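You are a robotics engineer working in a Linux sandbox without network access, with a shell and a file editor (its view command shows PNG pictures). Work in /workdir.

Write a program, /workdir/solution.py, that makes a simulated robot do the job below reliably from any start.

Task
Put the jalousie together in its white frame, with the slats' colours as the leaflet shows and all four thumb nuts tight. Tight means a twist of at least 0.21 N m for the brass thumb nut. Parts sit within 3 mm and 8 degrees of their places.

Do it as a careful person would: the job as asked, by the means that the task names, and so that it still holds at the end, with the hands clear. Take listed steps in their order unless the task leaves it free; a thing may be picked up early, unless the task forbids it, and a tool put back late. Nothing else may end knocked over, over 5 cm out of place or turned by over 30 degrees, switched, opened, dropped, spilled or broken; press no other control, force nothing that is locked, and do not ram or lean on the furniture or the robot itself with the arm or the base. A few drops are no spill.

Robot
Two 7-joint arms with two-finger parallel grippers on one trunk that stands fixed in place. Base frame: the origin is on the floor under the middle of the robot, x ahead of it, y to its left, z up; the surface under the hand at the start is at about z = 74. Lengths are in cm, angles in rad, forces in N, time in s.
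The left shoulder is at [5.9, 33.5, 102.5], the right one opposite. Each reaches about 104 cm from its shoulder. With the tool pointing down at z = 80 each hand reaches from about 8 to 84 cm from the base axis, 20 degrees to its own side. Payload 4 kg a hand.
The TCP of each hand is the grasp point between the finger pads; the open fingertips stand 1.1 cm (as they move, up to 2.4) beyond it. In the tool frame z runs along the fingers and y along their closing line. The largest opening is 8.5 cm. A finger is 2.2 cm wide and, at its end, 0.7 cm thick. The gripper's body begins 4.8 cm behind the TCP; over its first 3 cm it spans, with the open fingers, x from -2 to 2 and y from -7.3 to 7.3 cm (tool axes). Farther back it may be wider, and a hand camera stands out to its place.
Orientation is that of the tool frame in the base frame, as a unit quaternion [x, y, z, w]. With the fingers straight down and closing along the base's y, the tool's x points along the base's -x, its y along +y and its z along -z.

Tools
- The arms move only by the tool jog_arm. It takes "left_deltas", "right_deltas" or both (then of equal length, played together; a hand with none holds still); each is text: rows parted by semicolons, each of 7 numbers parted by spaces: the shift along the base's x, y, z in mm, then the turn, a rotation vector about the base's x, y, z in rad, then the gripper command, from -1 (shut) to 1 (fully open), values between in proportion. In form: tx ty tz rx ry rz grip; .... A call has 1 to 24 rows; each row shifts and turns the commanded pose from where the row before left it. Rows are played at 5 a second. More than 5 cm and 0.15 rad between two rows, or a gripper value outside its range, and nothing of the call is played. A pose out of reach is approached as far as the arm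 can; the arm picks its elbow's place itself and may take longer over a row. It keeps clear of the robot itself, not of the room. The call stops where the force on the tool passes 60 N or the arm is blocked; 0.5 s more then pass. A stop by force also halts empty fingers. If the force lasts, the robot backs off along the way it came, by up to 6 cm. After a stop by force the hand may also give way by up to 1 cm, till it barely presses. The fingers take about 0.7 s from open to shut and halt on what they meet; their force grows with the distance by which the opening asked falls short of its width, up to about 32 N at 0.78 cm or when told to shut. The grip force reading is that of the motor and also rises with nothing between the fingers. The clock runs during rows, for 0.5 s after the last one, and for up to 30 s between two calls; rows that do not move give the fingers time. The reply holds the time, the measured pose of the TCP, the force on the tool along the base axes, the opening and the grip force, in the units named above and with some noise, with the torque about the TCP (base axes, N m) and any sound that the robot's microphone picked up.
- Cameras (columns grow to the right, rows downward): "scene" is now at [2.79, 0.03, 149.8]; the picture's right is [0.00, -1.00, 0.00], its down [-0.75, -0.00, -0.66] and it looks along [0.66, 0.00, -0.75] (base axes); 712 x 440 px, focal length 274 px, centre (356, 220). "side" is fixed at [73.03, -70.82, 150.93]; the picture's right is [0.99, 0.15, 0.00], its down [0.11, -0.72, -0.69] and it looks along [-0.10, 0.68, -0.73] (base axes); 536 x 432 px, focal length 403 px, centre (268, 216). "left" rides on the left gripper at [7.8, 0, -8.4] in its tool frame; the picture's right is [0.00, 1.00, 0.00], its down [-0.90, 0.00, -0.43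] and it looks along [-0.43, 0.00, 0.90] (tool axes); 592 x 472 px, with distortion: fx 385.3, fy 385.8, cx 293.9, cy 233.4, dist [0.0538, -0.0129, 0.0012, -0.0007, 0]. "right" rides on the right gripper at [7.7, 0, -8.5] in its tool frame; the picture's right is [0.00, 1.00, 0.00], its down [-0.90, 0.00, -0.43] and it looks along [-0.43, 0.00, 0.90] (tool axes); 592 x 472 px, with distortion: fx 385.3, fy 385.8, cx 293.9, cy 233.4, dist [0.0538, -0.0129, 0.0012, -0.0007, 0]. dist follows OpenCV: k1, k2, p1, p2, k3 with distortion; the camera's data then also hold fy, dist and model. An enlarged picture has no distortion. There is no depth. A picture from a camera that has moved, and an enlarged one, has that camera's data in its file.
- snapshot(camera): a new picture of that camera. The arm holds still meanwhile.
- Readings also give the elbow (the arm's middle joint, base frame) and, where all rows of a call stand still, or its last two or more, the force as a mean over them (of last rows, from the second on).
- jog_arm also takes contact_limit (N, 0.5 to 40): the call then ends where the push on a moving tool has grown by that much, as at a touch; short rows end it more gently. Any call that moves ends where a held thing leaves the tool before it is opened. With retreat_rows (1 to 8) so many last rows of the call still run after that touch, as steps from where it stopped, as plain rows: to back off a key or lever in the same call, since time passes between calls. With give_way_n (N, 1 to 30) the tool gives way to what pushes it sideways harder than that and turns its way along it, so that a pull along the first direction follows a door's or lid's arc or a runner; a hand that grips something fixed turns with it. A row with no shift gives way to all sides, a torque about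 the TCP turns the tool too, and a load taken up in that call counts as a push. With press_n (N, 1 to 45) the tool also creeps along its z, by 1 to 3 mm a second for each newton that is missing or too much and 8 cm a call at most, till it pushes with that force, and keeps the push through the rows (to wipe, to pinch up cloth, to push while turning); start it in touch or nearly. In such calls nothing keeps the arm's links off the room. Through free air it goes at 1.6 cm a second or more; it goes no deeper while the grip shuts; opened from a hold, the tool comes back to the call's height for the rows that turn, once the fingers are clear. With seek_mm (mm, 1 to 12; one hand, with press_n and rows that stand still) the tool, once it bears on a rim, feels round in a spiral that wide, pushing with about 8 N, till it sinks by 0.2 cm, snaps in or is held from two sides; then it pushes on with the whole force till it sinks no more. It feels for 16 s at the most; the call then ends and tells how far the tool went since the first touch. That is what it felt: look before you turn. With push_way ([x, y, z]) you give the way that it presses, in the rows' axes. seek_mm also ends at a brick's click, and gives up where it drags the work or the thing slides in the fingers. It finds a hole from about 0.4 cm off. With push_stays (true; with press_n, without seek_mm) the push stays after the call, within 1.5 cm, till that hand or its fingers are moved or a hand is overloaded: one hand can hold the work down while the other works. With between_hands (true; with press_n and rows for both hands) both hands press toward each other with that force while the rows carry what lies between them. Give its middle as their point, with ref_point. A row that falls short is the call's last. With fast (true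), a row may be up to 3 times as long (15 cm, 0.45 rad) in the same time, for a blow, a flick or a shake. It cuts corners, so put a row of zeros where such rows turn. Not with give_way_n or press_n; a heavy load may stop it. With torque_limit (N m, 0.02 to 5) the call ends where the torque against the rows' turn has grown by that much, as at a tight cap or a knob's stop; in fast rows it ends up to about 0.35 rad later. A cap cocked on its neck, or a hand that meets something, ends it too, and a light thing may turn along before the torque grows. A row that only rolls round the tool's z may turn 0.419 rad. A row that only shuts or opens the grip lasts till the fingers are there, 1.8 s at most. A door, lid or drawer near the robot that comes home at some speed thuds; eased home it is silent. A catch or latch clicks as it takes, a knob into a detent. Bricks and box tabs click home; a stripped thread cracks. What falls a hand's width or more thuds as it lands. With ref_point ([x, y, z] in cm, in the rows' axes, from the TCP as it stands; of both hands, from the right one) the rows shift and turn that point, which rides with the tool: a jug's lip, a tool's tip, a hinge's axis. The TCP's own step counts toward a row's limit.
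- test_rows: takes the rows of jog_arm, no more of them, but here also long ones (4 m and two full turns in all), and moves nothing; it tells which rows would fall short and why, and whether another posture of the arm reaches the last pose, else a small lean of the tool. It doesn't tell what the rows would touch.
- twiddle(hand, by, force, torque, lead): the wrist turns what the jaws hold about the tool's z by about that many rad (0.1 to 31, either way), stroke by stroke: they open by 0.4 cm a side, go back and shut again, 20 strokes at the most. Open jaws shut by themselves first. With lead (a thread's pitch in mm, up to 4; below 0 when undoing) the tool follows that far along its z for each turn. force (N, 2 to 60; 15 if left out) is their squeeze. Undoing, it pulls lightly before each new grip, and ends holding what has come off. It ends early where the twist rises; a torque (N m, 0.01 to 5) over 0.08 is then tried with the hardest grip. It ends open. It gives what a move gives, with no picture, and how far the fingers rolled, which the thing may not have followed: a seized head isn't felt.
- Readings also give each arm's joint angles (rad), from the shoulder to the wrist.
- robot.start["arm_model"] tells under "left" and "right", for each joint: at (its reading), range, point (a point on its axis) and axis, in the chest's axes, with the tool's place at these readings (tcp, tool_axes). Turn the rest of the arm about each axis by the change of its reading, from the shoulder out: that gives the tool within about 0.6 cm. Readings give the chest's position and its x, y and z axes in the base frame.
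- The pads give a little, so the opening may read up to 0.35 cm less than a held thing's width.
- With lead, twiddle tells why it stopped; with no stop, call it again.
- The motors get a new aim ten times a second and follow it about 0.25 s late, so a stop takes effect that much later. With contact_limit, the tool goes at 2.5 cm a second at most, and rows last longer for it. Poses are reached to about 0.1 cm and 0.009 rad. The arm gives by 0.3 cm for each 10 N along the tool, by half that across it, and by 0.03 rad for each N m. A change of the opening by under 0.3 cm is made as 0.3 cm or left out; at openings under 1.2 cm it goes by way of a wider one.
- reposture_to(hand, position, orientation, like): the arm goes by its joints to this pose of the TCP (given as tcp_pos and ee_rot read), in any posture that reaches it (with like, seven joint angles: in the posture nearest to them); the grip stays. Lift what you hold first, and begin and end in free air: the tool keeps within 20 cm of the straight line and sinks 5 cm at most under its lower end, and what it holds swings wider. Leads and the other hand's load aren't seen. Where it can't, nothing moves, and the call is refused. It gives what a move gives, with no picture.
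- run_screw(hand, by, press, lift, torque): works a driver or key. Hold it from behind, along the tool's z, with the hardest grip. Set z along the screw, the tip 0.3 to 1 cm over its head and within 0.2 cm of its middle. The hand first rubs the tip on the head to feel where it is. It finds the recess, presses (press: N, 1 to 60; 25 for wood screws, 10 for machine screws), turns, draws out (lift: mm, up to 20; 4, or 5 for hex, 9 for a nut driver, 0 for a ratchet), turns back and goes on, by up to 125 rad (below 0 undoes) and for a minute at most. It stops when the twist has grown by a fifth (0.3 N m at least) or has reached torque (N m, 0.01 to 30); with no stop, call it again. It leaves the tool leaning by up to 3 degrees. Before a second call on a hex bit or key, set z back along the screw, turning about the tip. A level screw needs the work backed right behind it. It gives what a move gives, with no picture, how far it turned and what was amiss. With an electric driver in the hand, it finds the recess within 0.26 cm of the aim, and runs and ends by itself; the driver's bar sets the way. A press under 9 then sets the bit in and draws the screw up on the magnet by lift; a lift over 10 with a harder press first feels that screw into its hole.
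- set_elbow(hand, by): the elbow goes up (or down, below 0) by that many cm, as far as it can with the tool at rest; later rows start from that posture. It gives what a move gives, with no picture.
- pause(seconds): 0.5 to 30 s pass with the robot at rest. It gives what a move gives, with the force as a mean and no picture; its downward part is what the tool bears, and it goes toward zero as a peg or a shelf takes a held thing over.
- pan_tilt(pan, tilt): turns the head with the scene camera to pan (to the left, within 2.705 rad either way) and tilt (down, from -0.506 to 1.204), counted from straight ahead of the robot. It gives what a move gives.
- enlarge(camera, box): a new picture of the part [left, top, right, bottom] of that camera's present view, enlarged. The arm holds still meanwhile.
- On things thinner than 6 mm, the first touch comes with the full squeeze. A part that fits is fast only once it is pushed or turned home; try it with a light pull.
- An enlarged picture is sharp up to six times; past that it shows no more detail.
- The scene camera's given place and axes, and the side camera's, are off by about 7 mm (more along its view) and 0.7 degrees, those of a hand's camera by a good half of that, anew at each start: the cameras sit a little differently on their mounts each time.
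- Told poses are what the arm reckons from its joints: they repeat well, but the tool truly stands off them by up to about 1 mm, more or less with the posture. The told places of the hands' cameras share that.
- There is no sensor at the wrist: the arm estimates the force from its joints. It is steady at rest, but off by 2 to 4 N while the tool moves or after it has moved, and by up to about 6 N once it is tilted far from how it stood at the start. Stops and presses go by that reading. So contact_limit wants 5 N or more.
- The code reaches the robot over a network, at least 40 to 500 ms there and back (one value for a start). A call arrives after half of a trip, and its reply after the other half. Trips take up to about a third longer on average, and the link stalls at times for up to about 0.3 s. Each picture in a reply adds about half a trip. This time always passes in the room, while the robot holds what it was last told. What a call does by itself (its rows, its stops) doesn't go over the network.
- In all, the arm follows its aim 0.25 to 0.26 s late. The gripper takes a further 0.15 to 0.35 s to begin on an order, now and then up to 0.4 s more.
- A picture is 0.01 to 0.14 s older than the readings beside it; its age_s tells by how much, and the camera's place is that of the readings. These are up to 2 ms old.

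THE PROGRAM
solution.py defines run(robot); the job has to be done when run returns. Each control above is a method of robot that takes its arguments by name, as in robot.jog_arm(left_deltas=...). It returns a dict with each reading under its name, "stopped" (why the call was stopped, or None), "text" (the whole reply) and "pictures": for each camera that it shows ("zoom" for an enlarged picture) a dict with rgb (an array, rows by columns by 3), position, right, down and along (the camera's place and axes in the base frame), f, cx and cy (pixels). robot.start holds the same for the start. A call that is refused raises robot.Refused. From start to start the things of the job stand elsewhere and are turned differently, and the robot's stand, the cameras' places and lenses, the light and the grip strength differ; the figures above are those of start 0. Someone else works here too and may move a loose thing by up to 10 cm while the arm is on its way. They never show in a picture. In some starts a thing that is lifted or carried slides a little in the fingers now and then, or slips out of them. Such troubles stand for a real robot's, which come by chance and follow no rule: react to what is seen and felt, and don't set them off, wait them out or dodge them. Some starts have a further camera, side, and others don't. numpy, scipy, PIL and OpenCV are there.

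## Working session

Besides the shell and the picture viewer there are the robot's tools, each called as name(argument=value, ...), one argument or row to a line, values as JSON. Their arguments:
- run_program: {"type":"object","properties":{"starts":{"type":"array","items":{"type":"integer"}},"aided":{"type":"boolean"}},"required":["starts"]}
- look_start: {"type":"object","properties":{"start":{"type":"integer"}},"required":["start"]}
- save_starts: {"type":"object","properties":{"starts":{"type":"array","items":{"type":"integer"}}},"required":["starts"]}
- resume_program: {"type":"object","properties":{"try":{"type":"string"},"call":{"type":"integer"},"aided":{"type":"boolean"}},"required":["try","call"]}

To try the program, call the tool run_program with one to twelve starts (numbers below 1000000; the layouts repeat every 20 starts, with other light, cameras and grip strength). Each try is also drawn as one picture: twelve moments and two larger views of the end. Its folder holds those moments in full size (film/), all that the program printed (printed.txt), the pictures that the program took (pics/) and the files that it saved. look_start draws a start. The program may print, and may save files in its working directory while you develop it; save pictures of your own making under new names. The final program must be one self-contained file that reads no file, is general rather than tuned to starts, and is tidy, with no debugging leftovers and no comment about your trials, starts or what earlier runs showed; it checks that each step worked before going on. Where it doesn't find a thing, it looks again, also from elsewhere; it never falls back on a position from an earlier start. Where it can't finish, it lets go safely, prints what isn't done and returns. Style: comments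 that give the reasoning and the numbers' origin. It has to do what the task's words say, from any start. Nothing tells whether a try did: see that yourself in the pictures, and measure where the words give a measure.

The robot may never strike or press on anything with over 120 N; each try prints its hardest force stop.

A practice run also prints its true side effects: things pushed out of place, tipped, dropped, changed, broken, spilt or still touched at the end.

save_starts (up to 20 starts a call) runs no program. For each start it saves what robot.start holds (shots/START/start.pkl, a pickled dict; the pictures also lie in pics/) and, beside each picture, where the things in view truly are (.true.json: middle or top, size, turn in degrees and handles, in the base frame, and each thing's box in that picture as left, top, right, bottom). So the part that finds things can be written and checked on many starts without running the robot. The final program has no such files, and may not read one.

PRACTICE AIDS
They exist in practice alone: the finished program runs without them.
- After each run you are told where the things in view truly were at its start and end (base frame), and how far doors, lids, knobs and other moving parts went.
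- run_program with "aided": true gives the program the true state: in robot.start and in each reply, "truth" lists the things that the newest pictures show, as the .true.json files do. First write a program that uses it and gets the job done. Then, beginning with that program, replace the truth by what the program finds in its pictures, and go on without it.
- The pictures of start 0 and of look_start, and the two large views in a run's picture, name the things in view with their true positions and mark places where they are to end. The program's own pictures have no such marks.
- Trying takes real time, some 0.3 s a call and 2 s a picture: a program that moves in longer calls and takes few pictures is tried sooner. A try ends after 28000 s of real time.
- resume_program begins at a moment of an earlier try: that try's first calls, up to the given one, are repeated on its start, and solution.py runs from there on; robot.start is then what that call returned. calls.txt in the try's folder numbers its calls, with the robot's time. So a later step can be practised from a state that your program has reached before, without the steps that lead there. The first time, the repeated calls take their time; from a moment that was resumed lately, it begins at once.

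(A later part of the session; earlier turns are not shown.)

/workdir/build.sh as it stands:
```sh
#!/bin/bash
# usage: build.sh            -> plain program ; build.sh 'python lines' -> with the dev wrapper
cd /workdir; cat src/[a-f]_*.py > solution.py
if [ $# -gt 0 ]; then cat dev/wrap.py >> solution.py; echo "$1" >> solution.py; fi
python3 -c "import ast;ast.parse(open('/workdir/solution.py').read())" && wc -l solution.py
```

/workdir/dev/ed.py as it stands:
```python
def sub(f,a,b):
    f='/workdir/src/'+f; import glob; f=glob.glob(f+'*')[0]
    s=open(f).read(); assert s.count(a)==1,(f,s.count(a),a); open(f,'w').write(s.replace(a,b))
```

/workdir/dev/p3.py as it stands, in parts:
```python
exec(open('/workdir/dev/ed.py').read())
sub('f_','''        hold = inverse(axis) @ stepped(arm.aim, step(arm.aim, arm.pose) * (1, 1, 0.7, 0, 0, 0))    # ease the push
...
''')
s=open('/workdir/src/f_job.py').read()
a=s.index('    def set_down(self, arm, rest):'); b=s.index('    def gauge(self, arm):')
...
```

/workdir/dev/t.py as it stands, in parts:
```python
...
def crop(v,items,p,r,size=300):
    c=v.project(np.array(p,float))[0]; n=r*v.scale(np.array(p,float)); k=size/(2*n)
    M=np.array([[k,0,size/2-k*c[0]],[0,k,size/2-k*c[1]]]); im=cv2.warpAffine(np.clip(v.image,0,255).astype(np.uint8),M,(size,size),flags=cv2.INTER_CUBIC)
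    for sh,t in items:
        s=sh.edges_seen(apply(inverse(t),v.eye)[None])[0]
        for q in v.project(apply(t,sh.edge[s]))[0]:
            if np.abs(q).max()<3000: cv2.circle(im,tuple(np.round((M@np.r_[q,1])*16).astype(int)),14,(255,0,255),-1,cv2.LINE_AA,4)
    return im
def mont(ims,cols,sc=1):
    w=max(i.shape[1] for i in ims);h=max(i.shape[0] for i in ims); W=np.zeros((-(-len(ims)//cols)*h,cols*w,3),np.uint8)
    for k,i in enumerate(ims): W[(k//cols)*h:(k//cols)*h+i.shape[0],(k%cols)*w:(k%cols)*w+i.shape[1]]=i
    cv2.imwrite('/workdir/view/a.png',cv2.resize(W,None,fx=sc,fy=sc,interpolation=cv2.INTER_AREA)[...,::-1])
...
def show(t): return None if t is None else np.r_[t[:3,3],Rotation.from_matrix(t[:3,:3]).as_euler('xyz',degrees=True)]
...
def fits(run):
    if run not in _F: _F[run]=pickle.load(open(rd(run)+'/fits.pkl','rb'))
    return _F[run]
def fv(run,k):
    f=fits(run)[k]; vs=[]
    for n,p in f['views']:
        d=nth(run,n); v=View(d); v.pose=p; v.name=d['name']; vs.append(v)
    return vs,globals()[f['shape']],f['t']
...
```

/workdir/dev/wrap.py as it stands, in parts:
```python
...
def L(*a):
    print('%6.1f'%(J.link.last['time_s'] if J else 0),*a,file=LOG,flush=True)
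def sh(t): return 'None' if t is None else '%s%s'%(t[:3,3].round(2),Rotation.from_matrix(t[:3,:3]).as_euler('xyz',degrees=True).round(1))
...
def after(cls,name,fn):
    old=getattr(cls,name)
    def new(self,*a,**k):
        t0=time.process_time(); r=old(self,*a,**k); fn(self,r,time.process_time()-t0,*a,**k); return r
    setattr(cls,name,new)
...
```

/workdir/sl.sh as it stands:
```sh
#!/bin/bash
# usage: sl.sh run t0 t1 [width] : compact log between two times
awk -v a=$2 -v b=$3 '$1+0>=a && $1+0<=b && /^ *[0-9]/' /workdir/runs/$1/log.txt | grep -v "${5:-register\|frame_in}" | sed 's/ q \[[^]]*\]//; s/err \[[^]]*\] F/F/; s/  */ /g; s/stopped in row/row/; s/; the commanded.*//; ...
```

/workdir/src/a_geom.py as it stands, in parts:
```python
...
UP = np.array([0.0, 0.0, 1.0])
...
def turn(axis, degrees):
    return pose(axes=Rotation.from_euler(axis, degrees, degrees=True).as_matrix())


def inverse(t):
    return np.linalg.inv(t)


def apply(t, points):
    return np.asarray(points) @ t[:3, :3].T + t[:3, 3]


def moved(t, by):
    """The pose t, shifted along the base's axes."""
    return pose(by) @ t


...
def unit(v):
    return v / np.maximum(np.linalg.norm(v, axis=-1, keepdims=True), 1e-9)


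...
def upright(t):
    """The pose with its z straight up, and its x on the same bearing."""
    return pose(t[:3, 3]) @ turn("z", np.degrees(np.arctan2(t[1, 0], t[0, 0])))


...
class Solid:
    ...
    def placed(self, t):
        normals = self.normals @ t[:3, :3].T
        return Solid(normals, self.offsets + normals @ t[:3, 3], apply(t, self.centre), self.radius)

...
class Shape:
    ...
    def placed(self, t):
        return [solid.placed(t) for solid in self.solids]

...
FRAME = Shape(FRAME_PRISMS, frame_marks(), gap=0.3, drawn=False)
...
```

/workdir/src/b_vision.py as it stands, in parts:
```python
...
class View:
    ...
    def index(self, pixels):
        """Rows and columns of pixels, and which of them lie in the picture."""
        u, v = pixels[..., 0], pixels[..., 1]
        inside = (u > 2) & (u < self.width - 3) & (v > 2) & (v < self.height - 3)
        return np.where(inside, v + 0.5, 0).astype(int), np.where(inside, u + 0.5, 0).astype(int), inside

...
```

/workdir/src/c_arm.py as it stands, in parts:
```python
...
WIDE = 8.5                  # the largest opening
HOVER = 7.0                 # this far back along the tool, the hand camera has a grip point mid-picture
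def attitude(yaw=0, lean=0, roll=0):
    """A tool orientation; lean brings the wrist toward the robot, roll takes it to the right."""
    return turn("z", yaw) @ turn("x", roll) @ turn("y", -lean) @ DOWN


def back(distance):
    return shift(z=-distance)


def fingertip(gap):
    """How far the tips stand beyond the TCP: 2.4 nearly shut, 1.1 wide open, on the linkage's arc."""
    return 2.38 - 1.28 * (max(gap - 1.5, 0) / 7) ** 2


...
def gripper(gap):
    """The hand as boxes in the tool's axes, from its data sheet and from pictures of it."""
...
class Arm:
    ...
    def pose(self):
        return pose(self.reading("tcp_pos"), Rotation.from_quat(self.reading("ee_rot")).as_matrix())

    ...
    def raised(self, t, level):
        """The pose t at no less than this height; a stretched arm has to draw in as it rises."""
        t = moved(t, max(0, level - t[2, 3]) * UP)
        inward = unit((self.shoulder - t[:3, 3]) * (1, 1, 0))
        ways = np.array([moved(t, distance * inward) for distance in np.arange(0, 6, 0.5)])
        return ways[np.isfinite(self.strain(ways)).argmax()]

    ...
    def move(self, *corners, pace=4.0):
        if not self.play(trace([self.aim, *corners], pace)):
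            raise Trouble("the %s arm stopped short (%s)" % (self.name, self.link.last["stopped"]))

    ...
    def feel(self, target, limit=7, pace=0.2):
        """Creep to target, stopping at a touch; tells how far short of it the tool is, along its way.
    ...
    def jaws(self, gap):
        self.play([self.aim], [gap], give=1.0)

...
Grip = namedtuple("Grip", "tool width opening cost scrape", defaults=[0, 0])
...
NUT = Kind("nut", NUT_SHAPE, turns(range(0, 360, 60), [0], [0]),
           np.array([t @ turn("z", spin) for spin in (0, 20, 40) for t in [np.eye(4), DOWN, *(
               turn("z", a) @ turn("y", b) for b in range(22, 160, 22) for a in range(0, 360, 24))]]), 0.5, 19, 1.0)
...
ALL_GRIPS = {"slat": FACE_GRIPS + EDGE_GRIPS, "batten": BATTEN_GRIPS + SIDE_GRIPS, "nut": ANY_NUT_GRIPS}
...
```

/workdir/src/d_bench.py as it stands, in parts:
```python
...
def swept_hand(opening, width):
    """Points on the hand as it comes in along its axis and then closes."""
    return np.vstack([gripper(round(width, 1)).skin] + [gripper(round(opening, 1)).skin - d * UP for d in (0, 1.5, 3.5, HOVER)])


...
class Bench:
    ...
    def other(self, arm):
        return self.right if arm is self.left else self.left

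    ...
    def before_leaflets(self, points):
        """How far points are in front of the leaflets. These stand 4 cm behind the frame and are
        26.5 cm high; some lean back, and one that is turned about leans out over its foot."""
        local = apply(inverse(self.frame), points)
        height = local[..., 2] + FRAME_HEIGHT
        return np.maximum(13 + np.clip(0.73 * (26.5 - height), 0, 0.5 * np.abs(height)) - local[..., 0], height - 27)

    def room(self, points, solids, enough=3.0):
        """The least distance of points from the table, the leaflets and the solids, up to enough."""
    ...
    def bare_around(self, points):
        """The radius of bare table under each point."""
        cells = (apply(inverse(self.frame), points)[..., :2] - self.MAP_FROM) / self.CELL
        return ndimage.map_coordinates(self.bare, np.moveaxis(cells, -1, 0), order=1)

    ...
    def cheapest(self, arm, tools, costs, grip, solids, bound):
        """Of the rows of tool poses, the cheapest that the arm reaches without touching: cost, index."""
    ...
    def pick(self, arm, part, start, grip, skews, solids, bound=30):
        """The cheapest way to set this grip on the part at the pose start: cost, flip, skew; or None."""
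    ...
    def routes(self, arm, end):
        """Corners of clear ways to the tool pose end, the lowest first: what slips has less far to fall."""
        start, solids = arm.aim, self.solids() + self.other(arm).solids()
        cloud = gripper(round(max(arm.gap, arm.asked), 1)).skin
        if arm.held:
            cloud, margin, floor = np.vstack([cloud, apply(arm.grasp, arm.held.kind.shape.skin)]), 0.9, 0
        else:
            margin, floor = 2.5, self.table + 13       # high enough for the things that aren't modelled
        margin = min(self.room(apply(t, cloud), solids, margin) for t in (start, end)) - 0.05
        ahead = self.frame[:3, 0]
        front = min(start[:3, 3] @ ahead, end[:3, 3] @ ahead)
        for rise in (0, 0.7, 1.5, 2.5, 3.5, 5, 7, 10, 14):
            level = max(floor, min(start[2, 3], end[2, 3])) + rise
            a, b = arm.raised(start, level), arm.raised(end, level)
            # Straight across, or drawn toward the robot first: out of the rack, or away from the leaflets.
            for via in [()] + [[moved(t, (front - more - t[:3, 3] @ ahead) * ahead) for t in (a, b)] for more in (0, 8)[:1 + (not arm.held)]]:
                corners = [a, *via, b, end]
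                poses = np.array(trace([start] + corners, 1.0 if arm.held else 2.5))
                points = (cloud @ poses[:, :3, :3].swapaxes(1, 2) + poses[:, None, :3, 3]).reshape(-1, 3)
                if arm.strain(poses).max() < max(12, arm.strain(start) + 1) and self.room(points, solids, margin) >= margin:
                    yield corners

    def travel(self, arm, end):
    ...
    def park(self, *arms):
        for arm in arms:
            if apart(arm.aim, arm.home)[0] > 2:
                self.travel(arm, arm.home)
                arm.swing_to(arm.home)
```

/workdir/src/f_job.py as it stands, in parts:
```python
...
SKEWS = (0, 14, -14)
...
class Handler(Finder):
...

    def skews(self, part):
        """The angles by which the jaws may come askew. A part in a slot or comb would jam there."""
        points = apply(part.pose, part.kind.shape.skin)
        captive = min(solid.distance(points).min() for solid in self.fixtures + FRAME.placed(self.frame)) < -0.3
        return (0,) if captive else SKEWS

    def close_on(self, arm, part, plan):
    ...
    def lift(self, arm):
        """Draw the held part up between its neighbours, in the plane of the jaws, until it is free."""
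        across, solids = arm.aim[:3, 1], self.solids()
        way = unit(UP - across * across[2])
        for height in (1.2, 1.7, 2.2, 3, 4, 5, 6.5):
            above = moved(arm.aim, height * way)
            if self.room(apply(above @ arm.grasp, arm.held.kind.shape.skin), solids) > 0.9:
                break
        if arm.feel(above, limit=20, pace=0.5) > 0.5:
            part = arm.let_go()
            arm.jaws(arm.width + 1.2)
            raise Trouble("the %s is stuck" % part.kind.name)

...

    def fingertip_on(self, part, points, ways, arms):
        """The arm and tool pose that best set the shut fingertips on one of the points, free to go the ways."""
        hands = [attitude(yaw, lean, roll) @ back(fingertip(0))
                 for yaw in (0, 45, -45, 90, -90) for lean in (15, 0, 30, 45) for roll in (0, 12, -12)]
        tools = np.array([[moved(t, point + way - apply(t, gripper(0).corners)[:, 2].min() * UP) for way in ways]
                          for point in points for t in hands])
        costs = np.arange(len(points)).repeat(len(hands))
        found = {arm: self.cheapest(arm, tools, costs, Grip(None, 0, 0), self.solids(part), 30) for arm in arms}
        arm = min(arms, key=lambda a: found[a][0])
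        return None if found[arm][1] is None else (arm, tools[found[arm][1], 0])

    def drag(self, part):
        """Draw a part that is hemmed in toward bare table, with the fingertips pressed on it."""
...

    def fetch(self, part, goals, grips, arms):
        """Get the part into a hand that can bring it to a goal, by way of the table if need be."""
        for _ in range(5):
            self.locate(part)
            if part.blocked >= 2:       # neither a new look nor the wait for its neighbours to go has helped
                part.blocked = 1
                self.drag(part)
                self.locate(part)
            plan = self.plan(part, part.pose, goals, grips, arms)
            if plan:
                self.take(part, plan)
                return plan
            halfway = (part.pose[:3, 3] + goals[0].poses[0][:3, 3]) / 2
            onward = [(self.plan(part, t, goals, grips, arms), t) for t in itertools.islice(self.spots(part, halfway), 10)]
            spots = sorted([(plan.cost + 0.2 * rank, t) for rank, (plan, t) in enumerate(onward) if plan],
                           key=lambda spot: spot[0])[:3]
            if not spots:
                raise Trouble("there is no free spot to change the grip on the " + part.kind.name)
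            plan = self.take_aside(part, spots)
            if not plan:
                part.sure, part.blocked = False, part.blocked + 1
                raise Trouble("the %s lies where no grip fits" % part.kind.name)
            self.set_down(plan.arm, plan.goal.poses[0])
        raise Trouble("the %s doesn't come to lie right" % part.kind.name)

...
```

```bash
cd /workdir && cat > dev/tmp.py <<'E'
exec(open('dev/ed.py').read())
s=open('src/f_job.py').read()
a=s.index('    def fingertip_on(self'); b=s.index('    def fetch(self')
s=s[:a]+'''    def fingertips_at(self, part, points, ways):
        """The arm and tool pose that set the shut fingertips at one of the points, free to go all the ways."""
        hands = [attitude(yaw, lean, roll) @ back(fingertip(0))
                 for yaw in (0, 45, -45, 90, -90) for lean in (15, 0, 30, 45) for roll in (0, 12, -12)]
        tools = np.array([[moved(t, point + way - apply(t, gripper(0).corners)[:, 2].min() * UP) for way in ways]
                          for point in points for t in hands])
        costs = np.arange(len(points)).repeat(len(hands))       # the first points are the better ones
        found = {arm: self.cheapest(arm, tools, costs, Grip(None, 0, 0), self.solids(part), 30) for arm in self.arms}
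        arm = min(self.arms, key=lambda a: found[a][0])
        return None if found[arm][1] is None else (arm, tools[found[arm][1], 0])

    def rake(self, part):
        """Push a part that is hemmed in toward bare table, with the fingertips set down behind it."""
        solids, middle = self.solids(part), part.pose[:3, 3]
        skin = apply(part.pose, part.kind.shape.skin) + 0.2 * UP
        snug = min([0] + [solid.distance(skin).min() for solid in solids]) - 0.1
        # A bar goes straight only when it is pushed along or across.
        slides = [(distance, (upright(part.pose) @ turn("z", yaw))[:3, 0])
                  for distance in (2, 4, 7, 10, 13) for yaw in range(0, 360, 30 if part.kind is NUT else 90)]
        for distance, way in sorted(slides, key=lambda s: 0.1 * s[0] - min(4, *self.bare_around([middle + s[0] * s[1]]))):
            end, ways = moved(part.pose, distance * way), np.outer(np.linspace(0, distance + 0.6, 9), way)
            x, y, _ = apply(inverse(self.frame), end[:3, 3])
            # It stays 5 cm from the table's edge, and among the things that are modelled.
            if x < -15.5 or abs(y) > 42 or self.before_leaflets(skin + ways[-1]).min() < 0:
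                continue
            if min(solid.distance(skin + ways[:, None]).min() for solid in solids) < snug:
                continue
            behind = middle + (((skin - middle) @ way).min() - 1.6) * way
            touch = (any(self.pick(arm, part, end, grip, SKEWS, solids) for arm in self.arms for grip in ALL_GRIPS[part.kind.name])
                     and self.fingertips_at(part, behind - np.outer((0.6, 0.35, 0.15), UP), ways))
            if touch:
                arm, tool = touch
                self.park(self.other(arm))
                arm.jaws(0)
                self.travel(arm, moved(tool, 3 * UP))
                if arm.feel(tool, pace=0.35) < 0.4:
                    arm.feel(moved(arm.pose, ways[-1]), limit=15, pace=0.5)
                    part.pose = moved(part.pose, max(0, (arm.pose[:3, 3] - tool[:3, 3]) @ way - 0.6) * way)
                part.sure = False
                arm.move(moved(arm.aim, -0.5 * way), moved(arm.aim, 3 * UP - 0.5 * way), pace=1.0)
                return arm.jaws(WIDE / 2)

'''+s[b:]
open('src/f_job.py','w').write(s)
sub('f_','self.drag(part)','self.rake(part)')
E
python3 dev/tmp.py; sed -i '$d' dev/wrap.py; cat >> dev/wrap.py <<'E'
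after(Handler,'fingertips_at',lambda s,r,dt,part,points,ways:L('  fingertip',r and (r[0].name,sh(r[1])),ways[-1]))
E
./build.sh "RESUME='/workdir/runs/018_start21/s07.pkl'; ONLY=[7]"
```

```text
2002 solution.py
```

resume_program(
  try="018_start21",
  call=453,
  aided=true,
)

```text
start 21: the program ran to its end; ended at 774 s after 46 calls; force stops 0; side effects: none; picture: runs/021_start21/film.png
truly, at the start (base frame, cm): jalousie slat middle [65.5, 32.6, 76.8], turned -90.0 degrees; jalousie slat middle [65.5, 21.8, 76.8], turned -90.0 degrees; jalousie slat middle [65.5, 29.9, 76.8], turned -90.0 degrees; jalousie slat middle [65.5, 19.1, 76.8], turned -90.0 degrees; jalousie slat middle [65.5, 27.2, 76.8], turned -90.0 degrees; jalousie slat middle [65.5, 16.4, 76.8], turned -90.0 degrees; jalousie slat middle [65.5, 24.5, 76.8], turned -90.0 degrees; jalousie slat middle [65.5, 13.7, 76.8], turned -90.0 degrees; cover batten middle [62.2, -27.0, 76.3], turned 0.0 degrees; cover batten middle [62.2, -32.8, 76.3], turned 0.0 degrees; brass thumb nut middle [48.3, -37.5, 74.9], turned -177.0 degrees; brass thumb nut middle [46.5, -46.4, 74.9], turned 152.0 degrees; brass thumb nut middle [60.0, -47.4, 74.9], turned 87.0 degrees; brass thumb nut middle [62.7, -40.2, 75.7], turned 25.0 degrees; jalousie frame middle [64.0, -5.5, 77.3], turned -90.0 degrees
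truly, at the end (base frame, cm): jalousie slat middle [65.5, 32.6, 76.8], turned -90.0 degrees; jalousie slat middle [64.0, -4.3, 76.3], turned 90.0 degrees; jalousie slat middle [64.2, -1.6, 76.3], turned 90.0 degrees; jalousie slat middle [64.1, -9.7, 76.3], turned -90.0 degrees; jalousie slat middle [64.1, -7.0, 76.3], turned -90.0 degrees; jalousie slat middle [64.4, 10.2, 75.2], turned 90.0 degrees; jalousie slat middle [64.1, -12.4, 76.3], turned -90.0 degrees; jalousie slat middle [64.1, -15.1, 76.3], turned -90.0 degrees; cover batten middle [62.2, -27.0, 76.3], turned 0.0 degrees; cover batten middle [62.2, -32.8, 76.3], turned 0.0 degrees; brass thumb nut middle [48.3, -37.5, 74.9], turned -177.0 degrees; brass thumb nut middle [46.5, -46.4, 74.9], turned 152.0 degrees; brass thumb nut middle [60.0, -47.4, 74.9], turned 87.0 degrees; brass thumb nut middle [62.7, -40.2, 75.7], turned 25.0 degrees; trigger stick middle [53.0, -67.3, 80.7], turned -90.0 degrees; lever rest middle [53.0, -62.2, 78.3], turned -90.0 degrees
slat 7: the slat lies where no grip fits
slat 7: no clear way for the left arm
slat 7: the slat lies where no grip fits
slat 7: no clear way for the left arm
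slat 7: the slat lies where no grip fits
FAILED slat 7
NOT DONE t 771.2 pics 16
```

```bash
cd /workdir; ./sl.sh 021_start21 699 1200 200 "register\|frame_in\|s None$"
```

```text
 699.5 STEP 7 slat 7 call 378
 710.8 detect slat [64.41 10.2 75.18][47.4 -3.3 -0.1] (0, [1, 2], [0.66, 1.0]) 3.7s TRUE [64.4, 10.2, 75.2] yaw 90.0 tilt 118 err [0.01 0. -0.02]
 710.8 TROUBLE the slat lies where no grip fits
 723.7 frame [64.11 -5.5 78.27][-0. -0. -0.1] (1, [3], [0.95, 0.99])
 729.8 detect slat [64.4 10.35 75.05][62.9 -0.3 0. ] (2, [5, 6], [0.98, 1.0]) 3.7s TRUE [64.4, 10.2, 75.2] yaw 90.0 tilt 118 err [0. 0.15 -0.15]
 729.8 fingertip ('left', '[72.07 11.5 77.41][166.2 -29.3 -38.2]') [-13.6 -0. 0. ]
 741.1 SWING left [62.34 11.51 93.99][166.2 -29.3 -38.2] [-0.21 0.67 -0.57 1.54 -0.17 0.67 0.65]
 741.1 TROUBLE no clear way for the left arm
 746.3 frame [64.12 -5.5 78.27][-0. -0. -0.1] (3, [7], [0.95, 0.99])
 746.3 TROUBLE the slat lies where no grip fits
 746.3 frame [64.11 -5.5 78.27][-0. -0. -0.1] (4, [9], [0.95, 0.99])
 755.2 detect slat [64.41 10.33 75.04][63.2 -0.1 -0.1] (5, [11, 12], [0.92, 1.0]) 3.4s TRUE [64.4, 10.2, 75.2] yaw 90.0 tilt 118 err [0.01 0.13 -0.16]
 755.2 fingertip ('left', '[72.07 11.47 77.39][166.2 -29.3 -38.2]') [-13.6 0.02 0. ]
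 766.2 SWING left [62.33 11.48 93.99][166.2 -29.3 -38.2] [-0.22 0.67 -0.59 1.55 -0.14 0.66 0.63]
 766.2 TROUBLE no clear way for the left arm
 771.2 frame [64.11 -5.49 78.27][-0. -0. -0.1] (6, [13], [0.95, 0.99])
 771.2 TROUBLE the slat lies where no grip fits
 771.2 frame [64.11 -5.5 78.27][-0. -0. -0.1] (7, [15], [0.95, 0.99])
 771.2 END call 414
```

```bash
cd /workdir && cat > dev/tmp.py <<'E'
exec(open('dev/ed.py').read())
sub('f_','''        costs = np.arange(len(points)).repeat(len(hands))       # the first points are the better ones
''','''        own = part.kind.shape.placed(part.pose)
        costs = np.array([index // len(hands) if self.room(apply(t, swept_hand(0, 0)), own) > 0.05 else np.inf
                          for index, t in enumerate(tools[:, 0])])
''')
sub('f_','''that set the shut fingertips at one of the points, free to go all the ways."""''','''for shut fingertips at the first point that suits, free to go all the ways."""''')
sub('f_','''            behind = middle + (((skin - middle) @ way).min() - 1.6) * way
''','''            behind = [middle + (((skin - middle) @ way).min() - gap) * way - depth * UP
                      for depth in (0.6, 0.35, 0.15) for gap in (1.6, 2.4)]
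''')
sub('f_','behind - np.outer((0.6, 0.35, 0.15), UP), ways))','behind, ways))')
sub('f_','''                self.travel(arm, moved(tool, 3 * UP))
                if arm.feel(tool, pace=0.35) < 0.4:
                    arm.feel(moved(arm.pose, ways[-1]), limit=15, pace=0.5)
                    part.pose = moved(part.pose, max(0, (arm.pose[:3, 3] - tool[:3, 3]) @ way - 0.6) * way)
                part.sure = False
                arm.move(moved(arm.aim, -0.5 * way), moved(arm.aim, 3 * UP - 0.5 * way), pace=1.0)
''','''                self.travel(arm, tool @ back(HOVER))
                arm.move(tool @ back(2.5))
                part.sure = False
                if arm.feel(tool, pace=0.35) < 0.4:
                    short = arm.feel(moved(arm.pose, ways[-1]), limit=15, pace=0.5)
                    part.pose = moved(part.pose, max(0, distance - short) * way)
                arm.move(moved(arm.aim, -0.3 * way), moved(arm.aim @ back(HOVER), -0.3 * way), pace=1.0)
''')
E
python3 dev/tmp.py
./build.sh "RESUME='/workdir/runs/018_start21/s07.pkl'; ONLY=[7]"
```

```text
2006 solution.py
```

resume_program(
  try="018_start21",
  call=453,
  aided=true,
)

```text
start 21: the program ran to its end; ended at 919 s after 123 calls; force stops 0; side effects: none; picture: runs/022_start21/film.png
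truly, at the start (base frame, cm): jalousie slat middle [65.5, 32.6, 76.8], turned -90.0 degrees; jalousie slat middle [65.5, 21.8, 76.8], turned -90.0 degrees; jalousie slat middle [65.5, 29.9, 76.8], turned -90.0 degrees; jalousie slat middle [65.5, 19.1, 76.8], turned -90.0 degrees; jalousie slat middle [65.5, 27.2, 76.8], turned -90.0 degrees; jalousie slat middle [65.5, 16.4, 76.8], turned -90.0 degrees; jalousie slat middle [65.5, 24.5, 76.8], turned -90.0 degrees; jalousie slat middle [65.5, 13.7, 76.8], turned -90.0 degrees; cover batten middle [62.2, -27.0, 76.3], turned 0.0 degrees; cover batten middle [62.2, -32.8, 76.3], turned 0.0 degrees; brass thumb nut middle [48.3, -37.5, 74.9], turned -177.0 degrees; brass thumb nut middle [46.5, -46.4, 74.9], turned 152.0 degrees; brass thumb nut middle [60.0, -47.4, 74.9], turned 87.0 degrees; brass thumb nut middle [62.7, -40.2, 75.7], turned 25.0 degrees; jalousie frame middle [64.0, -5.5, 77.3], turned -90.0 degrees
truly, at the end (base frame, cm): jalousie slat middle [65.5, 32.6, 76.8], turned -90.0 degrees; jalousie slat middle [63.9, -4.3, 76.3], turned 90.0 degrees; jalousie slat middle [64.0, -1.6, 76.3], turned 90.0 degrees; jalousie slat middle [64.1, -9.7, 76.3], turned -90.0 degrees; jalousie slat middle [64.1, -7.0, 76.3], turned -90.0 degrees; jalousie slat middle [56.1, 10.3, 75.2], turned 89.0 degrees; jalousie slat middle [64.1, -12.4, 76.3], turned -90.0 degrees; jalousie slat middle [64.1, -15.1, 76.3], turned -90.0 degrees; cover batten middle [62.2, -27.0, 76.3], turned 0.0 degrees; cover batten middle [62.2, -32.8, 76.3], turned 0.0 degrees; brass thumb nut middle [48.3, -37.5, 74.9], turned -177.0 degrees; brass thumb nut middle [46.5, -46.4, 74.9], turned 152.0 degrees; brass thumb nut middle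 [60.0, -47.4, 74.9], turned 87.0 degrees; brass thumb nut middle [62.7, -40.2, 75.7], turned 25.0 degrees; trigger stick middle [53.0, -67.3, 80.7], turned -90.0 degrees; lever rest middle [53.0, -62.2, 78.3], turned -90.0 degrees
slat 7: the slat lies where no grip fits
slat 7: the slat lies where no grip fits
slat 7: the slat lies where no grip fits
slat 7: the slat has moved
slat 7: the slat is stuck
FAILED slat 7
NOT DONE t 918.1 pics 32
```

```bash
cd /workdir; ./sl.sh 022_start21 699 1200 170 "register\|frame_in\|s None$"
```

```text
 699.5 STEP 7 slat 7 call 378
 711.0 detect slat None (0, [1, 2], [0.58, 1.0]) 2.0s 
 719.4 blobs slat 3 [[64.0, 10.0, 76.0]]
 725.5 detect slat [64.41 10.28 74.98][44.7 -0.3 -0.2] (1, [4, 5], [0.73, 1.0]) 6.4s TRUE [64.4, 10.2, 75.2] yaw 90.0 tilt 118 err [0.01 0.08 -0.22]
 725.5 TROUBLE the slat lies where no grip fits
 740.3 frame [64.11 -5.5 78.27][-0. -0. -0.1] (2, [6], [0.95, 0.99])
 746.9 detect slat [64.4 10.11 74.74][53.5 0.1 -0.1] (3, [8, 9], [0.83, 1.0]) 2.6s TRUE [64.4, 10.2, 75.2] yaw 90.0 tilt 118 err [0. -0.09 -0.46]
 746.9 fingertip None [-13.6 0.03 0. ]
 746.9 fingertip None [-10.6 0.02 0. ]
 746.9 TROUBLE the slat lies where no grip fits
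 761.0 frame [64.11 -5.5 78.27][-0. -0. -0.1] (4, [10], [0.95, 0.99])
 767.7 detect slat [64.42 10.25 74.9 ][58.7 0. -0.1] (5, [12, 13], [0.89, 1.0]) 2.7s TRUE [64.4, 10.2, 75.2] yaw 90.0 tilt 118 err [0.02 0.05 -0.3 ]
 767.7 fingertip ('left', '[72.19 11.42 77.25][-166.2 -29.3 -96.8]') [-13.6 0.03 0. ]
 781.6 feel left short -0.04 F [0. -0.1 -0.4] 
 788.6 feel left short -0.00 F [3.1 3.4 3. ] 
 799.4 detect slat None (6, [14, 15], [0.61, 0.84]) 3.1s 
 808.6 blobs slat 16 [[59.0, 10.0, 76.0]]
 814.7 detect slat [59.63 10.22 75.37][60.5 -4.6 0.4] (7, [17, 18], [0.74, 1.0]) 6.1s TRUE [59.7, 10.1, 75.2] yaw 90.0 tilt 119 err [-0.07 0.12 0.17]
 814.7 TROUBLE the slat lies where no grip fits
 829.8 frame [64.11 -5.5 78.27][-0. -0. -0.1] (8, [19], [0.95, 0.99])
 836.0 detect slat [59.7 10.18 74.96][59.1 0.3 -0.3] (9, [21, 22], [0.98, 1.0]) 3.3s TRUE [59.7, 10.1, 75.2] yaw 90.0 tilt 119 err [0. 0.08 -0.24]
 836.0 fingertip ('left', '[67.91 11.33 77.22][180. -30. -90.]') [-10.6 0.05 0. ]
 851.0 feel left short 0.05 F [-1.5 0.3 -3.3] 
 856.2 feel left short 0.21 F [3.9 1.7 1.9] 
 867.0 detect slat [56.49 10.1 75.07][58.9 0.1 -0.2] (10, [23, 24], [0.77, 0.94]) 3.5s TRUE [57.1, 10.1, 75.2] yaw 90.0 tilt 120 err [-0.61 0. -0.13]
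 867.0 plan slat [56.5 10.1 75.1] 0.3s left cost 12.9 w 0.6 grip [-4.32 0. 3.18][-0. -15. 0.] skew 14 goal [49.61 -5.48 75.99][0. -0. -90.1]
 876.1 detect slat [57.17 10.25 75.06][59.2 0.3 -0. ] (11, [25], [0.86, 1.0]) 0.5s TRUE [57.1, 10.1, 75.2] yaw 90.0 tilt 120 err [0.07 0.15 -0.14]
 876.1 TROUBLE the slat has moved
 883.5 frame [64.11 -5.5 78.27][-0. -0. -0.1] (12, [26], [0.95, 0.98])
 889.8 detect slat [57.09 10.13 75.03][58.8 0. 0. ] (13, [28, 29], [0.89, 1.0]) 2.4s TRUE [57.1, 10.1, 75.2] yaw 90.0 tilt 120 err [-0.01 0.03 -0.17]
 889.8 plan slat [57.1 10.1 75. ] 0.2s left cost 22.3 w 0.6 grip [-5.38 0. 3.38][-0. -45. -0.] skew 14 goal [49.61 -5.48 75.99][0. -0. -90.1]
 896.8 detect slat [57.24 10.24 75.04][59.2 0.2 -0.1] (14, [30], [0.87, 1.0]) 0.5s TRUE [57.1, 10.1, 75.2] yaw 90.0 tilt 120 err [0.14 0.14 -0.16]
 903.7 feel left short 0.11 F [-0.7 -2.8 -1.4] 
 905.0 held left gap 0.82 35.4 TRUE [57.2, 10.2, 75.3] yaw 87.0 tilt 124 err [-0.04 -0.33 -0.74]
 907.5 STOP row 9 (left hand): touch
 907.5 feel left short 4.52 F [0.2 0.7 0.2] TRUE [56.3, 9.9, 76.5] yaw 81.0 tilt 126 err [0.35 -0.7 0.18]
 908.7 TROUBLE the slat is stuck
 918.1 frame [64.03 -5.45 78.27][-0. -0. 0.3] (15, [31], [0.96, 0.99])
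 918.1 END call 471
```

```bash
cd /workdir && cat > dev/tmp.py <<'E'
exec(open('dev/ed.py').read())
sub('f_','''            behind = [middle + (((skin - middle) @ way).min() - gap) * way - depth * UP
                      for depth in (0.6, 0.35, 0.15) for gap in (1.6, 2.4)]
''','''            # The tips ride over a thin part unless they brush what it lies on.
            behind = [middle + (((skin - middle) @ way).min() - 2) * way + aside * np.cross(UP, way) + (z - middle[2]) * UP
                      for z in (skin[:, 2].min() - 0.1, self.table + 0.1, middle[2] - 0.2) for aside in (0, 0.6, -0.6, 1.2, -1.2)]
''')
sub('f_','np.linspace(0, distance + 0.6, 9)','np.linspace(0, distance + 1, 8)')
sub('f_','''                if arm.feel(tool, pace=0.35) < 0.4:
''','''                if arm.feel(tool @ back(-0.15), limit=6) < 0.5:
''')
sub('f_','''arm.feel(moved(arm.pose, ways[-1]), limit=15, pace=0.5)''','''arm.feel(moved(arm.pose, ways[-1]), limit=15, pace=0.4)''')
sub('f_','''index // len(hands) if''','''index // len(hands) / 2 if''')
E
python3 dev/tmp.py
./build.sh "RESUME='/workdir/runs/018_start21/s07.pkl'; ONLY=[7]"
```

```text
2007 solution.py
```

resume_program(
  try="018_start21",
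  call=453,
  aided=true,
)

```text
start 21: the program ran to its end; ended at 924 s after 138 calls; force stops 0; side effects: none; picture: runs/023_start21/film.png
truly, at the start (base frame, cm): jalousie slat middle [65.5, 32.6, 76.8], turned -90.0 degrees; jalousie slat middle [65.5, 21.8, 76.8], turned -90.0 degrees; jalousie slat middle [65.5, 29.9, 76.8], turned -90.0 degrees; jalousie slat middle [65.5, 19.1, 76.8], turned -90.0 degrees; jalousie slat middle [65.5, 27.2, 76.8], turned -90.0 degrees; jalousie slat middle [65.5, 16.4, 76.8], turned -90.0 degrees; jalousie slat middle [65.5, 24.5, 76.8], turned -90.0 degrees; jalousie slat middle [65.5, 13.7, 76.8], turned -90.0 degrees; cover batten middle [62.2, -27.0, 76.3], turned 0.0 degrees; cover batten middle [62.2, -32.8, 76.3], turned 0.0 degrees; brass thumb nut middle [48.3, -37.5, 74.9], turned -177.0 degrees; brass thumb nut middle [46.5, -46.4, 74.9], turned 152.0 degrees; brass thumb nut middle [60.0, -47.4, 74.9], turned 87.0 degrees; brass thumb nut middle [62.7, -40.2, 75.7], turned 25.0 degrees; jalousie frame middle [64.0, -5.5, 77.3], turned -90.0 degrees
truly, at the end (base frame, cm): jalousie slat middle [65.5, 32.6, 76.8], turned -90.0 degrees; jalousie slat middle [64.0, -4.2, 76.3], turned 90.0 degrees; jalousie slat middle [64.1, -1.5, 76.3], turned 90.0 degrees; jalousie slat middle [64.1, -9.6, 76.3], turned -90.0 degrees; jalousie slat middle [64.1, -6.9, 76.3], turned -90.0 degrees; jalousie slat middle [64.0, 1.2, 76.3], turned 90.0 degrees; jalousie slat middle [64.1, -12.3, 76.3], turned -90.0 degrees; jalousie slat middle [64.1, -15.0, 76.3], turned -90.0 degrees; cover batten middle [62.2, -27.0, 76.3], turned 0.0 degrees; cover batten middle [62.2, -32.8, 76.3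], turned 0.0 degrees; brass thumb nut middle [48.3, -37.5, 74.9], turned -177.0 degrees; brass thumb nut middle [46.5, -46.4, 74.9], turned 152.0 degrees; brass thumb nut middle [60.0, -47.4, 74.9], turned 87.0 degrees; brass thumb nut middle [62.7, -40.2, 75.7], turned 25.0 degrees; trigger stick middle [53.0, -67.3, 80.7], turned -90.0 degrees; lever rest middle [53.0, -62.2, 78.3], turned -90.0 degrees
slat 7: the slat lies where no grip fits
slat 7: no clear way for the left arm
slat 7: the slat lies where no grip fits
slat 7: a slat slipped out of the left hand
done t 924.2 pics 29
```

```bash
cd /workdir; ./sl.sh 023_start21 699 1200 170 "register\|frame_in\|s None$\|frame"
```

```text
 699.5 STEP 7 slat 7 call 378
 711.0 detect slat [64.43 10.13 74.8 ][53.8 0.1 -0.1] (0, [1, 2], [0.85, 1.0]) 3.3s TRUE [64.4, 10.2, 75.2] yaw 90.0 tilt 118 err [0.03 -0.07 -0.4 ]
 711.0 TROUBLE the slat lies where no grip fits
 730.1 detect slat [64.43 10.23 74.91][58.7 0.1 -0.1] (2, [5, 6], [0.91, 1.0]) 3.2s TRUE [64.4, 10.2, 75.2] yaw 90.0 tilt 118 err [0.03 0.03 -0.29]
 730.1 fingertip ('left', '[72.41 10.81 77.19][180. -15. 0.]') [-14. 0.03 0. ]
 742.4 SWING left [64.11 10.82 93.99][180. -15. 0.] [0.44 0.65 0.05 1.31 0.09 0.94 -0.45]
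 742.4 TROUBLE no clear way for the left arm
 747.7 TROUBLE the slat lies where no grip fits
 756.7 detect slat [64.43 10.33 75.02][62.8 0.1 -0.3] (5, [11, 12], [0.99, 1.0]) 3.1s TRUE [64.4, 10.2, 75.2] yaw 90.0 tilt 118 err [0.03 0.13 -0.18]
 756.7 fingertip ('left', '[72.54 10.89 76.56][-168. 0. -90.]') [-14. 0.07 0. ]
 773.2 feel left short -0.04 F [-0.4 -0.9 -0.4] 
 781.6 feel left short 0.01 F [1.2 -0.4 -1.4] 
 792.3 detect slat [50.8 10.66 74.89][64.2 0.2 -0.2] (6, [13, 14], [0.67, 1.0]) 2.9s TRUE [50.8, 10.6, 75.0] yaw 90.0 tilt 114 err [-0. 0.06 -0.11]
 792.3 plan slat [50.8 10.7 74.9] 0.2s left cost 12.4 w 0.6 grip [-0.45 0. 3.68][-0. -15. 0.] skew 14 goal [49.61 -5.48 75.99][0. -0. -90.1]
 800.8 detect slat [50.83 10.83 74.9 ][65.4 0.3 0. ] (7, [15], [0.8, 1.0]) 0.6s TRUE [50.8, 10.6, 75.0] yaw 90.0 tilt 114 err [0.03 0.23 -0.1 ]
 807.7 feel left short 0.03 F [0.2 0.2 -1.9] 
 808.9 held left gap 0.71 35.9 TRUE [50.9, 10.7, 75.2] yaw 88.0 tilt 120 err [-0.08 0.07 -0.32]
 812.3 feel left short 0.50 F [-1. 7.2 -1.1] TRUE [49.4, 6.1, 78.5] yaw 84.0 tilt 113 err [0.96 -0.02 -0.17]
 814.3 STOP row 8 (left hand): the held thing left the tool
 814.3 TROUBLE a slat slipped out of the left hand
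 821.3 blobs slat 18 [[44.0, 8.0, 76.0]]
 827.6 detect slat [45.48 8.03 74.29][90. 0. 144.1] (9, [19, 20], [0.94, 1.0]) 7.9s TRUE [45.5, 7.9, 74.3] yaw 148.0 tilt 90 err [-0.02 0.13 -0.01]
 827.6 plan slat [45.5 8. 74.3] 0.2s left cost 5.4 w 4.0 grip [0.49 -2.14 0. ][90. 0. 15.] skew 0 goal [49.09 -9.49 79.99][-135. -0. -0.]
 827.6 plan slat [49.1 -9.5 80. ] 0.6s right cost 7.5 w 0.6 grip [-4. 0. 3.08][-0. 0. 0.] skew 0 goal [51.59 22.51 75.99][-0. 0. 90.]
 839.2 detect slat [45.59 8.04 74.25][-90. -0.2 -35.8] (10, [21], [0.93, 1.0]) 0.4s TRUE [45.5, 7.9, 74.3] yaw 148.0 tilt 90 err [0.09 0.14 -0.05]
 845.9 feel left short -0.00 F [-2.4 0.1 -2.6] 
 847.6 held left gap 4.01 35.4 TRUE [45.6, 8.1, 74.3] yaw 148.0 tilt 90 err [0.04 -0. -0.05]
 849.0 feel left short 0.18 F [-0.6 1.4 -3.7] TRUE [45.5, 8.0, 75.1] yaw 121.0 tilt 90 err [-0.01 -0.04 -0.04]
 852.2 gauge [-0.17 0.17 -0. -0.04 1.79 -0.88] (13, [22, 23], [0.75, 0.93]) TRUE [49.2, -9.4, 80.1] yaw 90.0 tilt 135 err [-0.26 0.1 -0.11]
 852.2 plan slat [48.9 -9.3 80. ] 0.5s right cost 7.5 w 0.6 grip [-4. 0. 3.08][-0. 0. 0.] skew 0 goal [51.59 22.51 75.99][-0. 0. 90.]
 856.9 detect slat [49.23 -9.21 79.98][45.1 1.6 1.5] (14, [24], [1.0, 1.0]) 0.4s TRUE [49.2, -9.4, 80.1] yaw 90.0 tilt 135 err [0.03 0.19 -0.12]
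 863.6 feel right short 0.06 F [-4.1 -0.4 -1.8] 
 865.0 held right gap 0.61 34.7 TRUE [49.2, -9.4, 80.1] yaw 90.0 tilt 135 err [0.03 0.2 -0.11]
 881.3 feel right short 0.22 F [-1.9 -2.6 1.1] TRUE [51.6, 22.4, 76.3] yaw -180.0 tilt 177 err [0.02 0.12 -0.26]
 885.1 plan slat [51.6 22.5 76. ] 0.0s right cost 1.6 w 0.6 grip [-0.32 0. 3.18][-0. -15. 0.] skew 0 goal [64.09 -0.37 78.68][35. -0. -0.]
 887.4 detect slat [51.71 22.5 75.98][-0. -0.1 89.6] (15, [25], [0.98, 1.0]) 0.4s TRUE [51.7, 22.4, 76.0] yaw 180.0 tilt 180 err [0.01 0.1 -0.02]
 894.1 feel right short -0.02 F [-2.4 -0.8 -2.5] 
 895.5 held right gap 0.61 34.4 TRUE [51.8, 22.4, 76.0] yaw 180.0 tilt 180 err [0.01 0.1 -0.02]
 896.9 feel right short -0.05 F [-1.2 -1. -3. ] TRUE [51.8, 22.4, 77.4] yaw -180.0 tilt 179 err [0.01 0.09 -0.07]
 903.4 gauge [-0.21 -0.17 0.4 -0.62 0.18 -0.03] (18, [26, 27], [0.77, 1.0]) TRUE [63.9, -2.8, 81.8] yaw 90.0 tilt 145 err [-0.16 -0.16 0.4 ]
 908.5 feel right short -0.04 F [-1.9 0.4 -1.6] TRUE [64.1, -1.2, 79.7] yaw 90.0 tilt 144 err [-0.16 -0.12 0.4 ]
 909.7 feel right short 0.19 F [-6. -1.1 -1.3] TRUE [64.3, -1.2, 79.8] yaw 90.0 tilt 144 err [-0.21 -0.08 0.39]
 912.1 feel right short 0.02 F [-7.3 -2.2 0.7] TRUE [64.2, -0.3, 78.6] yaw 90.0 tilt 144 err [-0.21 -0.15 0.38]
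 916.3 best_of slat [64.09 1.26 76.22][34.9 0.1 0.1] (21, [28, 29], [0.83, 1.0]) 0.3s TRUE [64.0, 1.2, 76.3] yaw 90.0 tilt 145 err [0.09 0.06 -0.08]
 916.3 seat off 0.09
 916.3 END call 488
```

```bash
cd /workdir && cat > dev/tmp.py <<'E'
exec(open('dev/ed.py').read())
sub('d_','''            a, b = arm.raised(start, level), arm.raised(end, level)
''','''            a, b = (moved(t, min(0, self.before_leaflets(apply(t, cloud)).min() - margin - 0.3) * ahead)
                    for t in (arm.raised(start, level), arm.raised(end, level)))
''')
sub('f_','''    def skews(self, part):
        """The angles by which the jaws may come askew. A part in a slot or comb would jam there."""
        points = apply(part.pose, part.kind.shape.skin)
        captive = min(solid.distance(points).min() for solid in self.fixtures + FRAME.placed(self.frame)) < -0.3
        return (0,) if captive else SKEWS
''','''    def captive(self, part, t):
        """Whether the part, at the pose t, stands in a slot or comb or on a stud."""
        points = apply(t, part.kind.shape.skin)
        return min(solid.distance(points).min() for solid in self.fixtures + FRAME.placed(self.frame)) < -0.3

    def skews(self, part):
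        """The angles by which the jaws may come askew. A captive part would jam."""
        return (0,) if self.captive(part, part.pose) else SKEWS
''')
sub('f_','''        """Draw the held part up between its neighbours, in the plane of the jaws, until it is free."""
        across, solids = arm.aim[:3, 1], self.solids()
        way = unit(UP - across * across[2])
''','''        """Draw the held part up until it is free; out of a slot, in the plane of the jaws."""
        across, solids = arm.aim[:3, 1], self.solids()
        way = unit(UP - across * across[2]) if self.captive(arm.held, arm.aim @ arm.grasp) else UP
''')
E
python3 dev/tmp.py
cat > dev/tmp.py <<'E'
exec(open('/workdir/dev/t.py').read())
vs,sh,t=fv('023_start21',18)
t2=moved(t,(0.19,0.16,-0.4))
mont([crop(v,[(sh,x)],t[:3,3],8,500) for v in vs for x in (t,t2)],2)
print(show(t))
E
python3 dev/tmp.py
```

```text
[63.83 -2.88 81.97 34.21  3.55  2.68]
```

View /workdir/view/a.png

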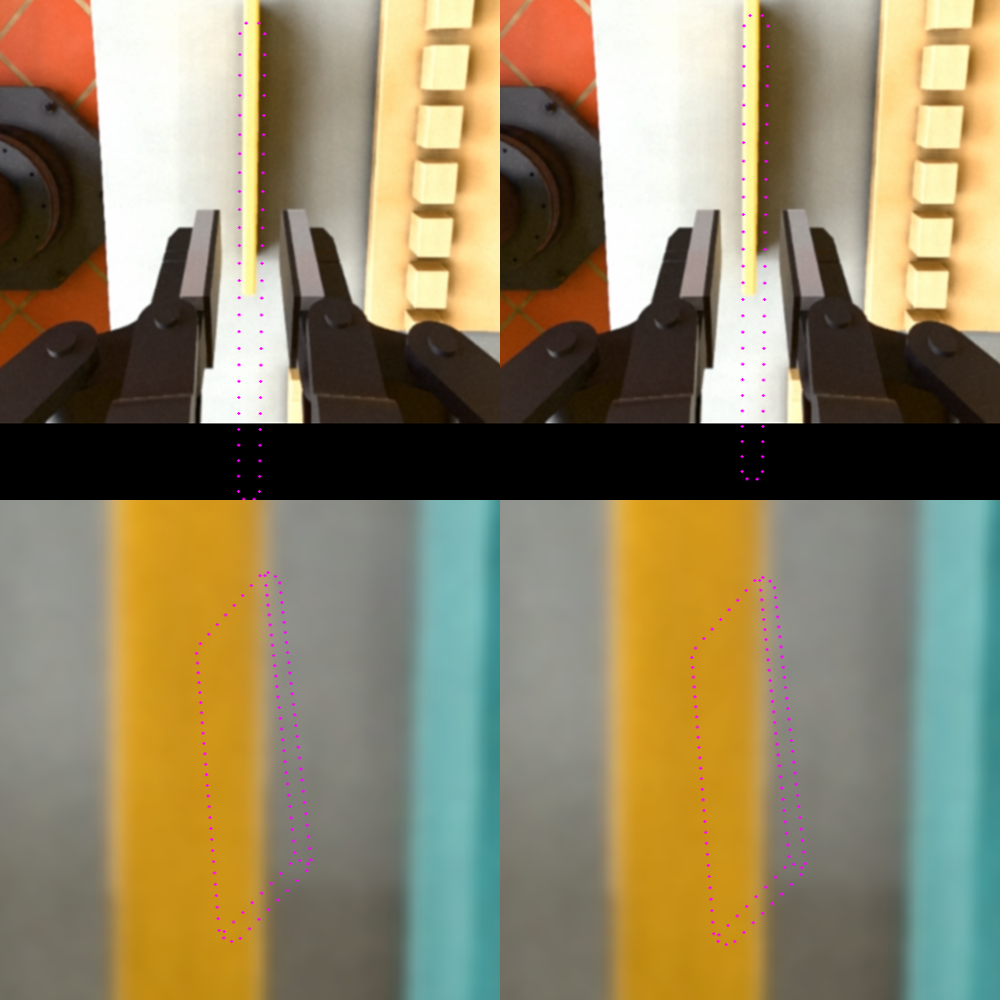

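```bash
cd /workdir && ls runs/023_start21/pics | grep png | head -3; cat > dev/tmp.py <<'E'
exec(open('/workdir/dev/t.py').read())
f=fits('023_start21')[18]; f['views']=[(n+1,p) for n,p in f['views']]
vs,sh,t=fv('023_start21',18)
t2=moved(t,(0.19,0.16,-0.4))
mont([crop(v,[(sh,x)],t[:3,3],8,450) for v in vs for x in (t,t2)],2)
E
python3 dev/tmp.py
```

```text
501_zoom.png
507_left.png
510_left.png
```

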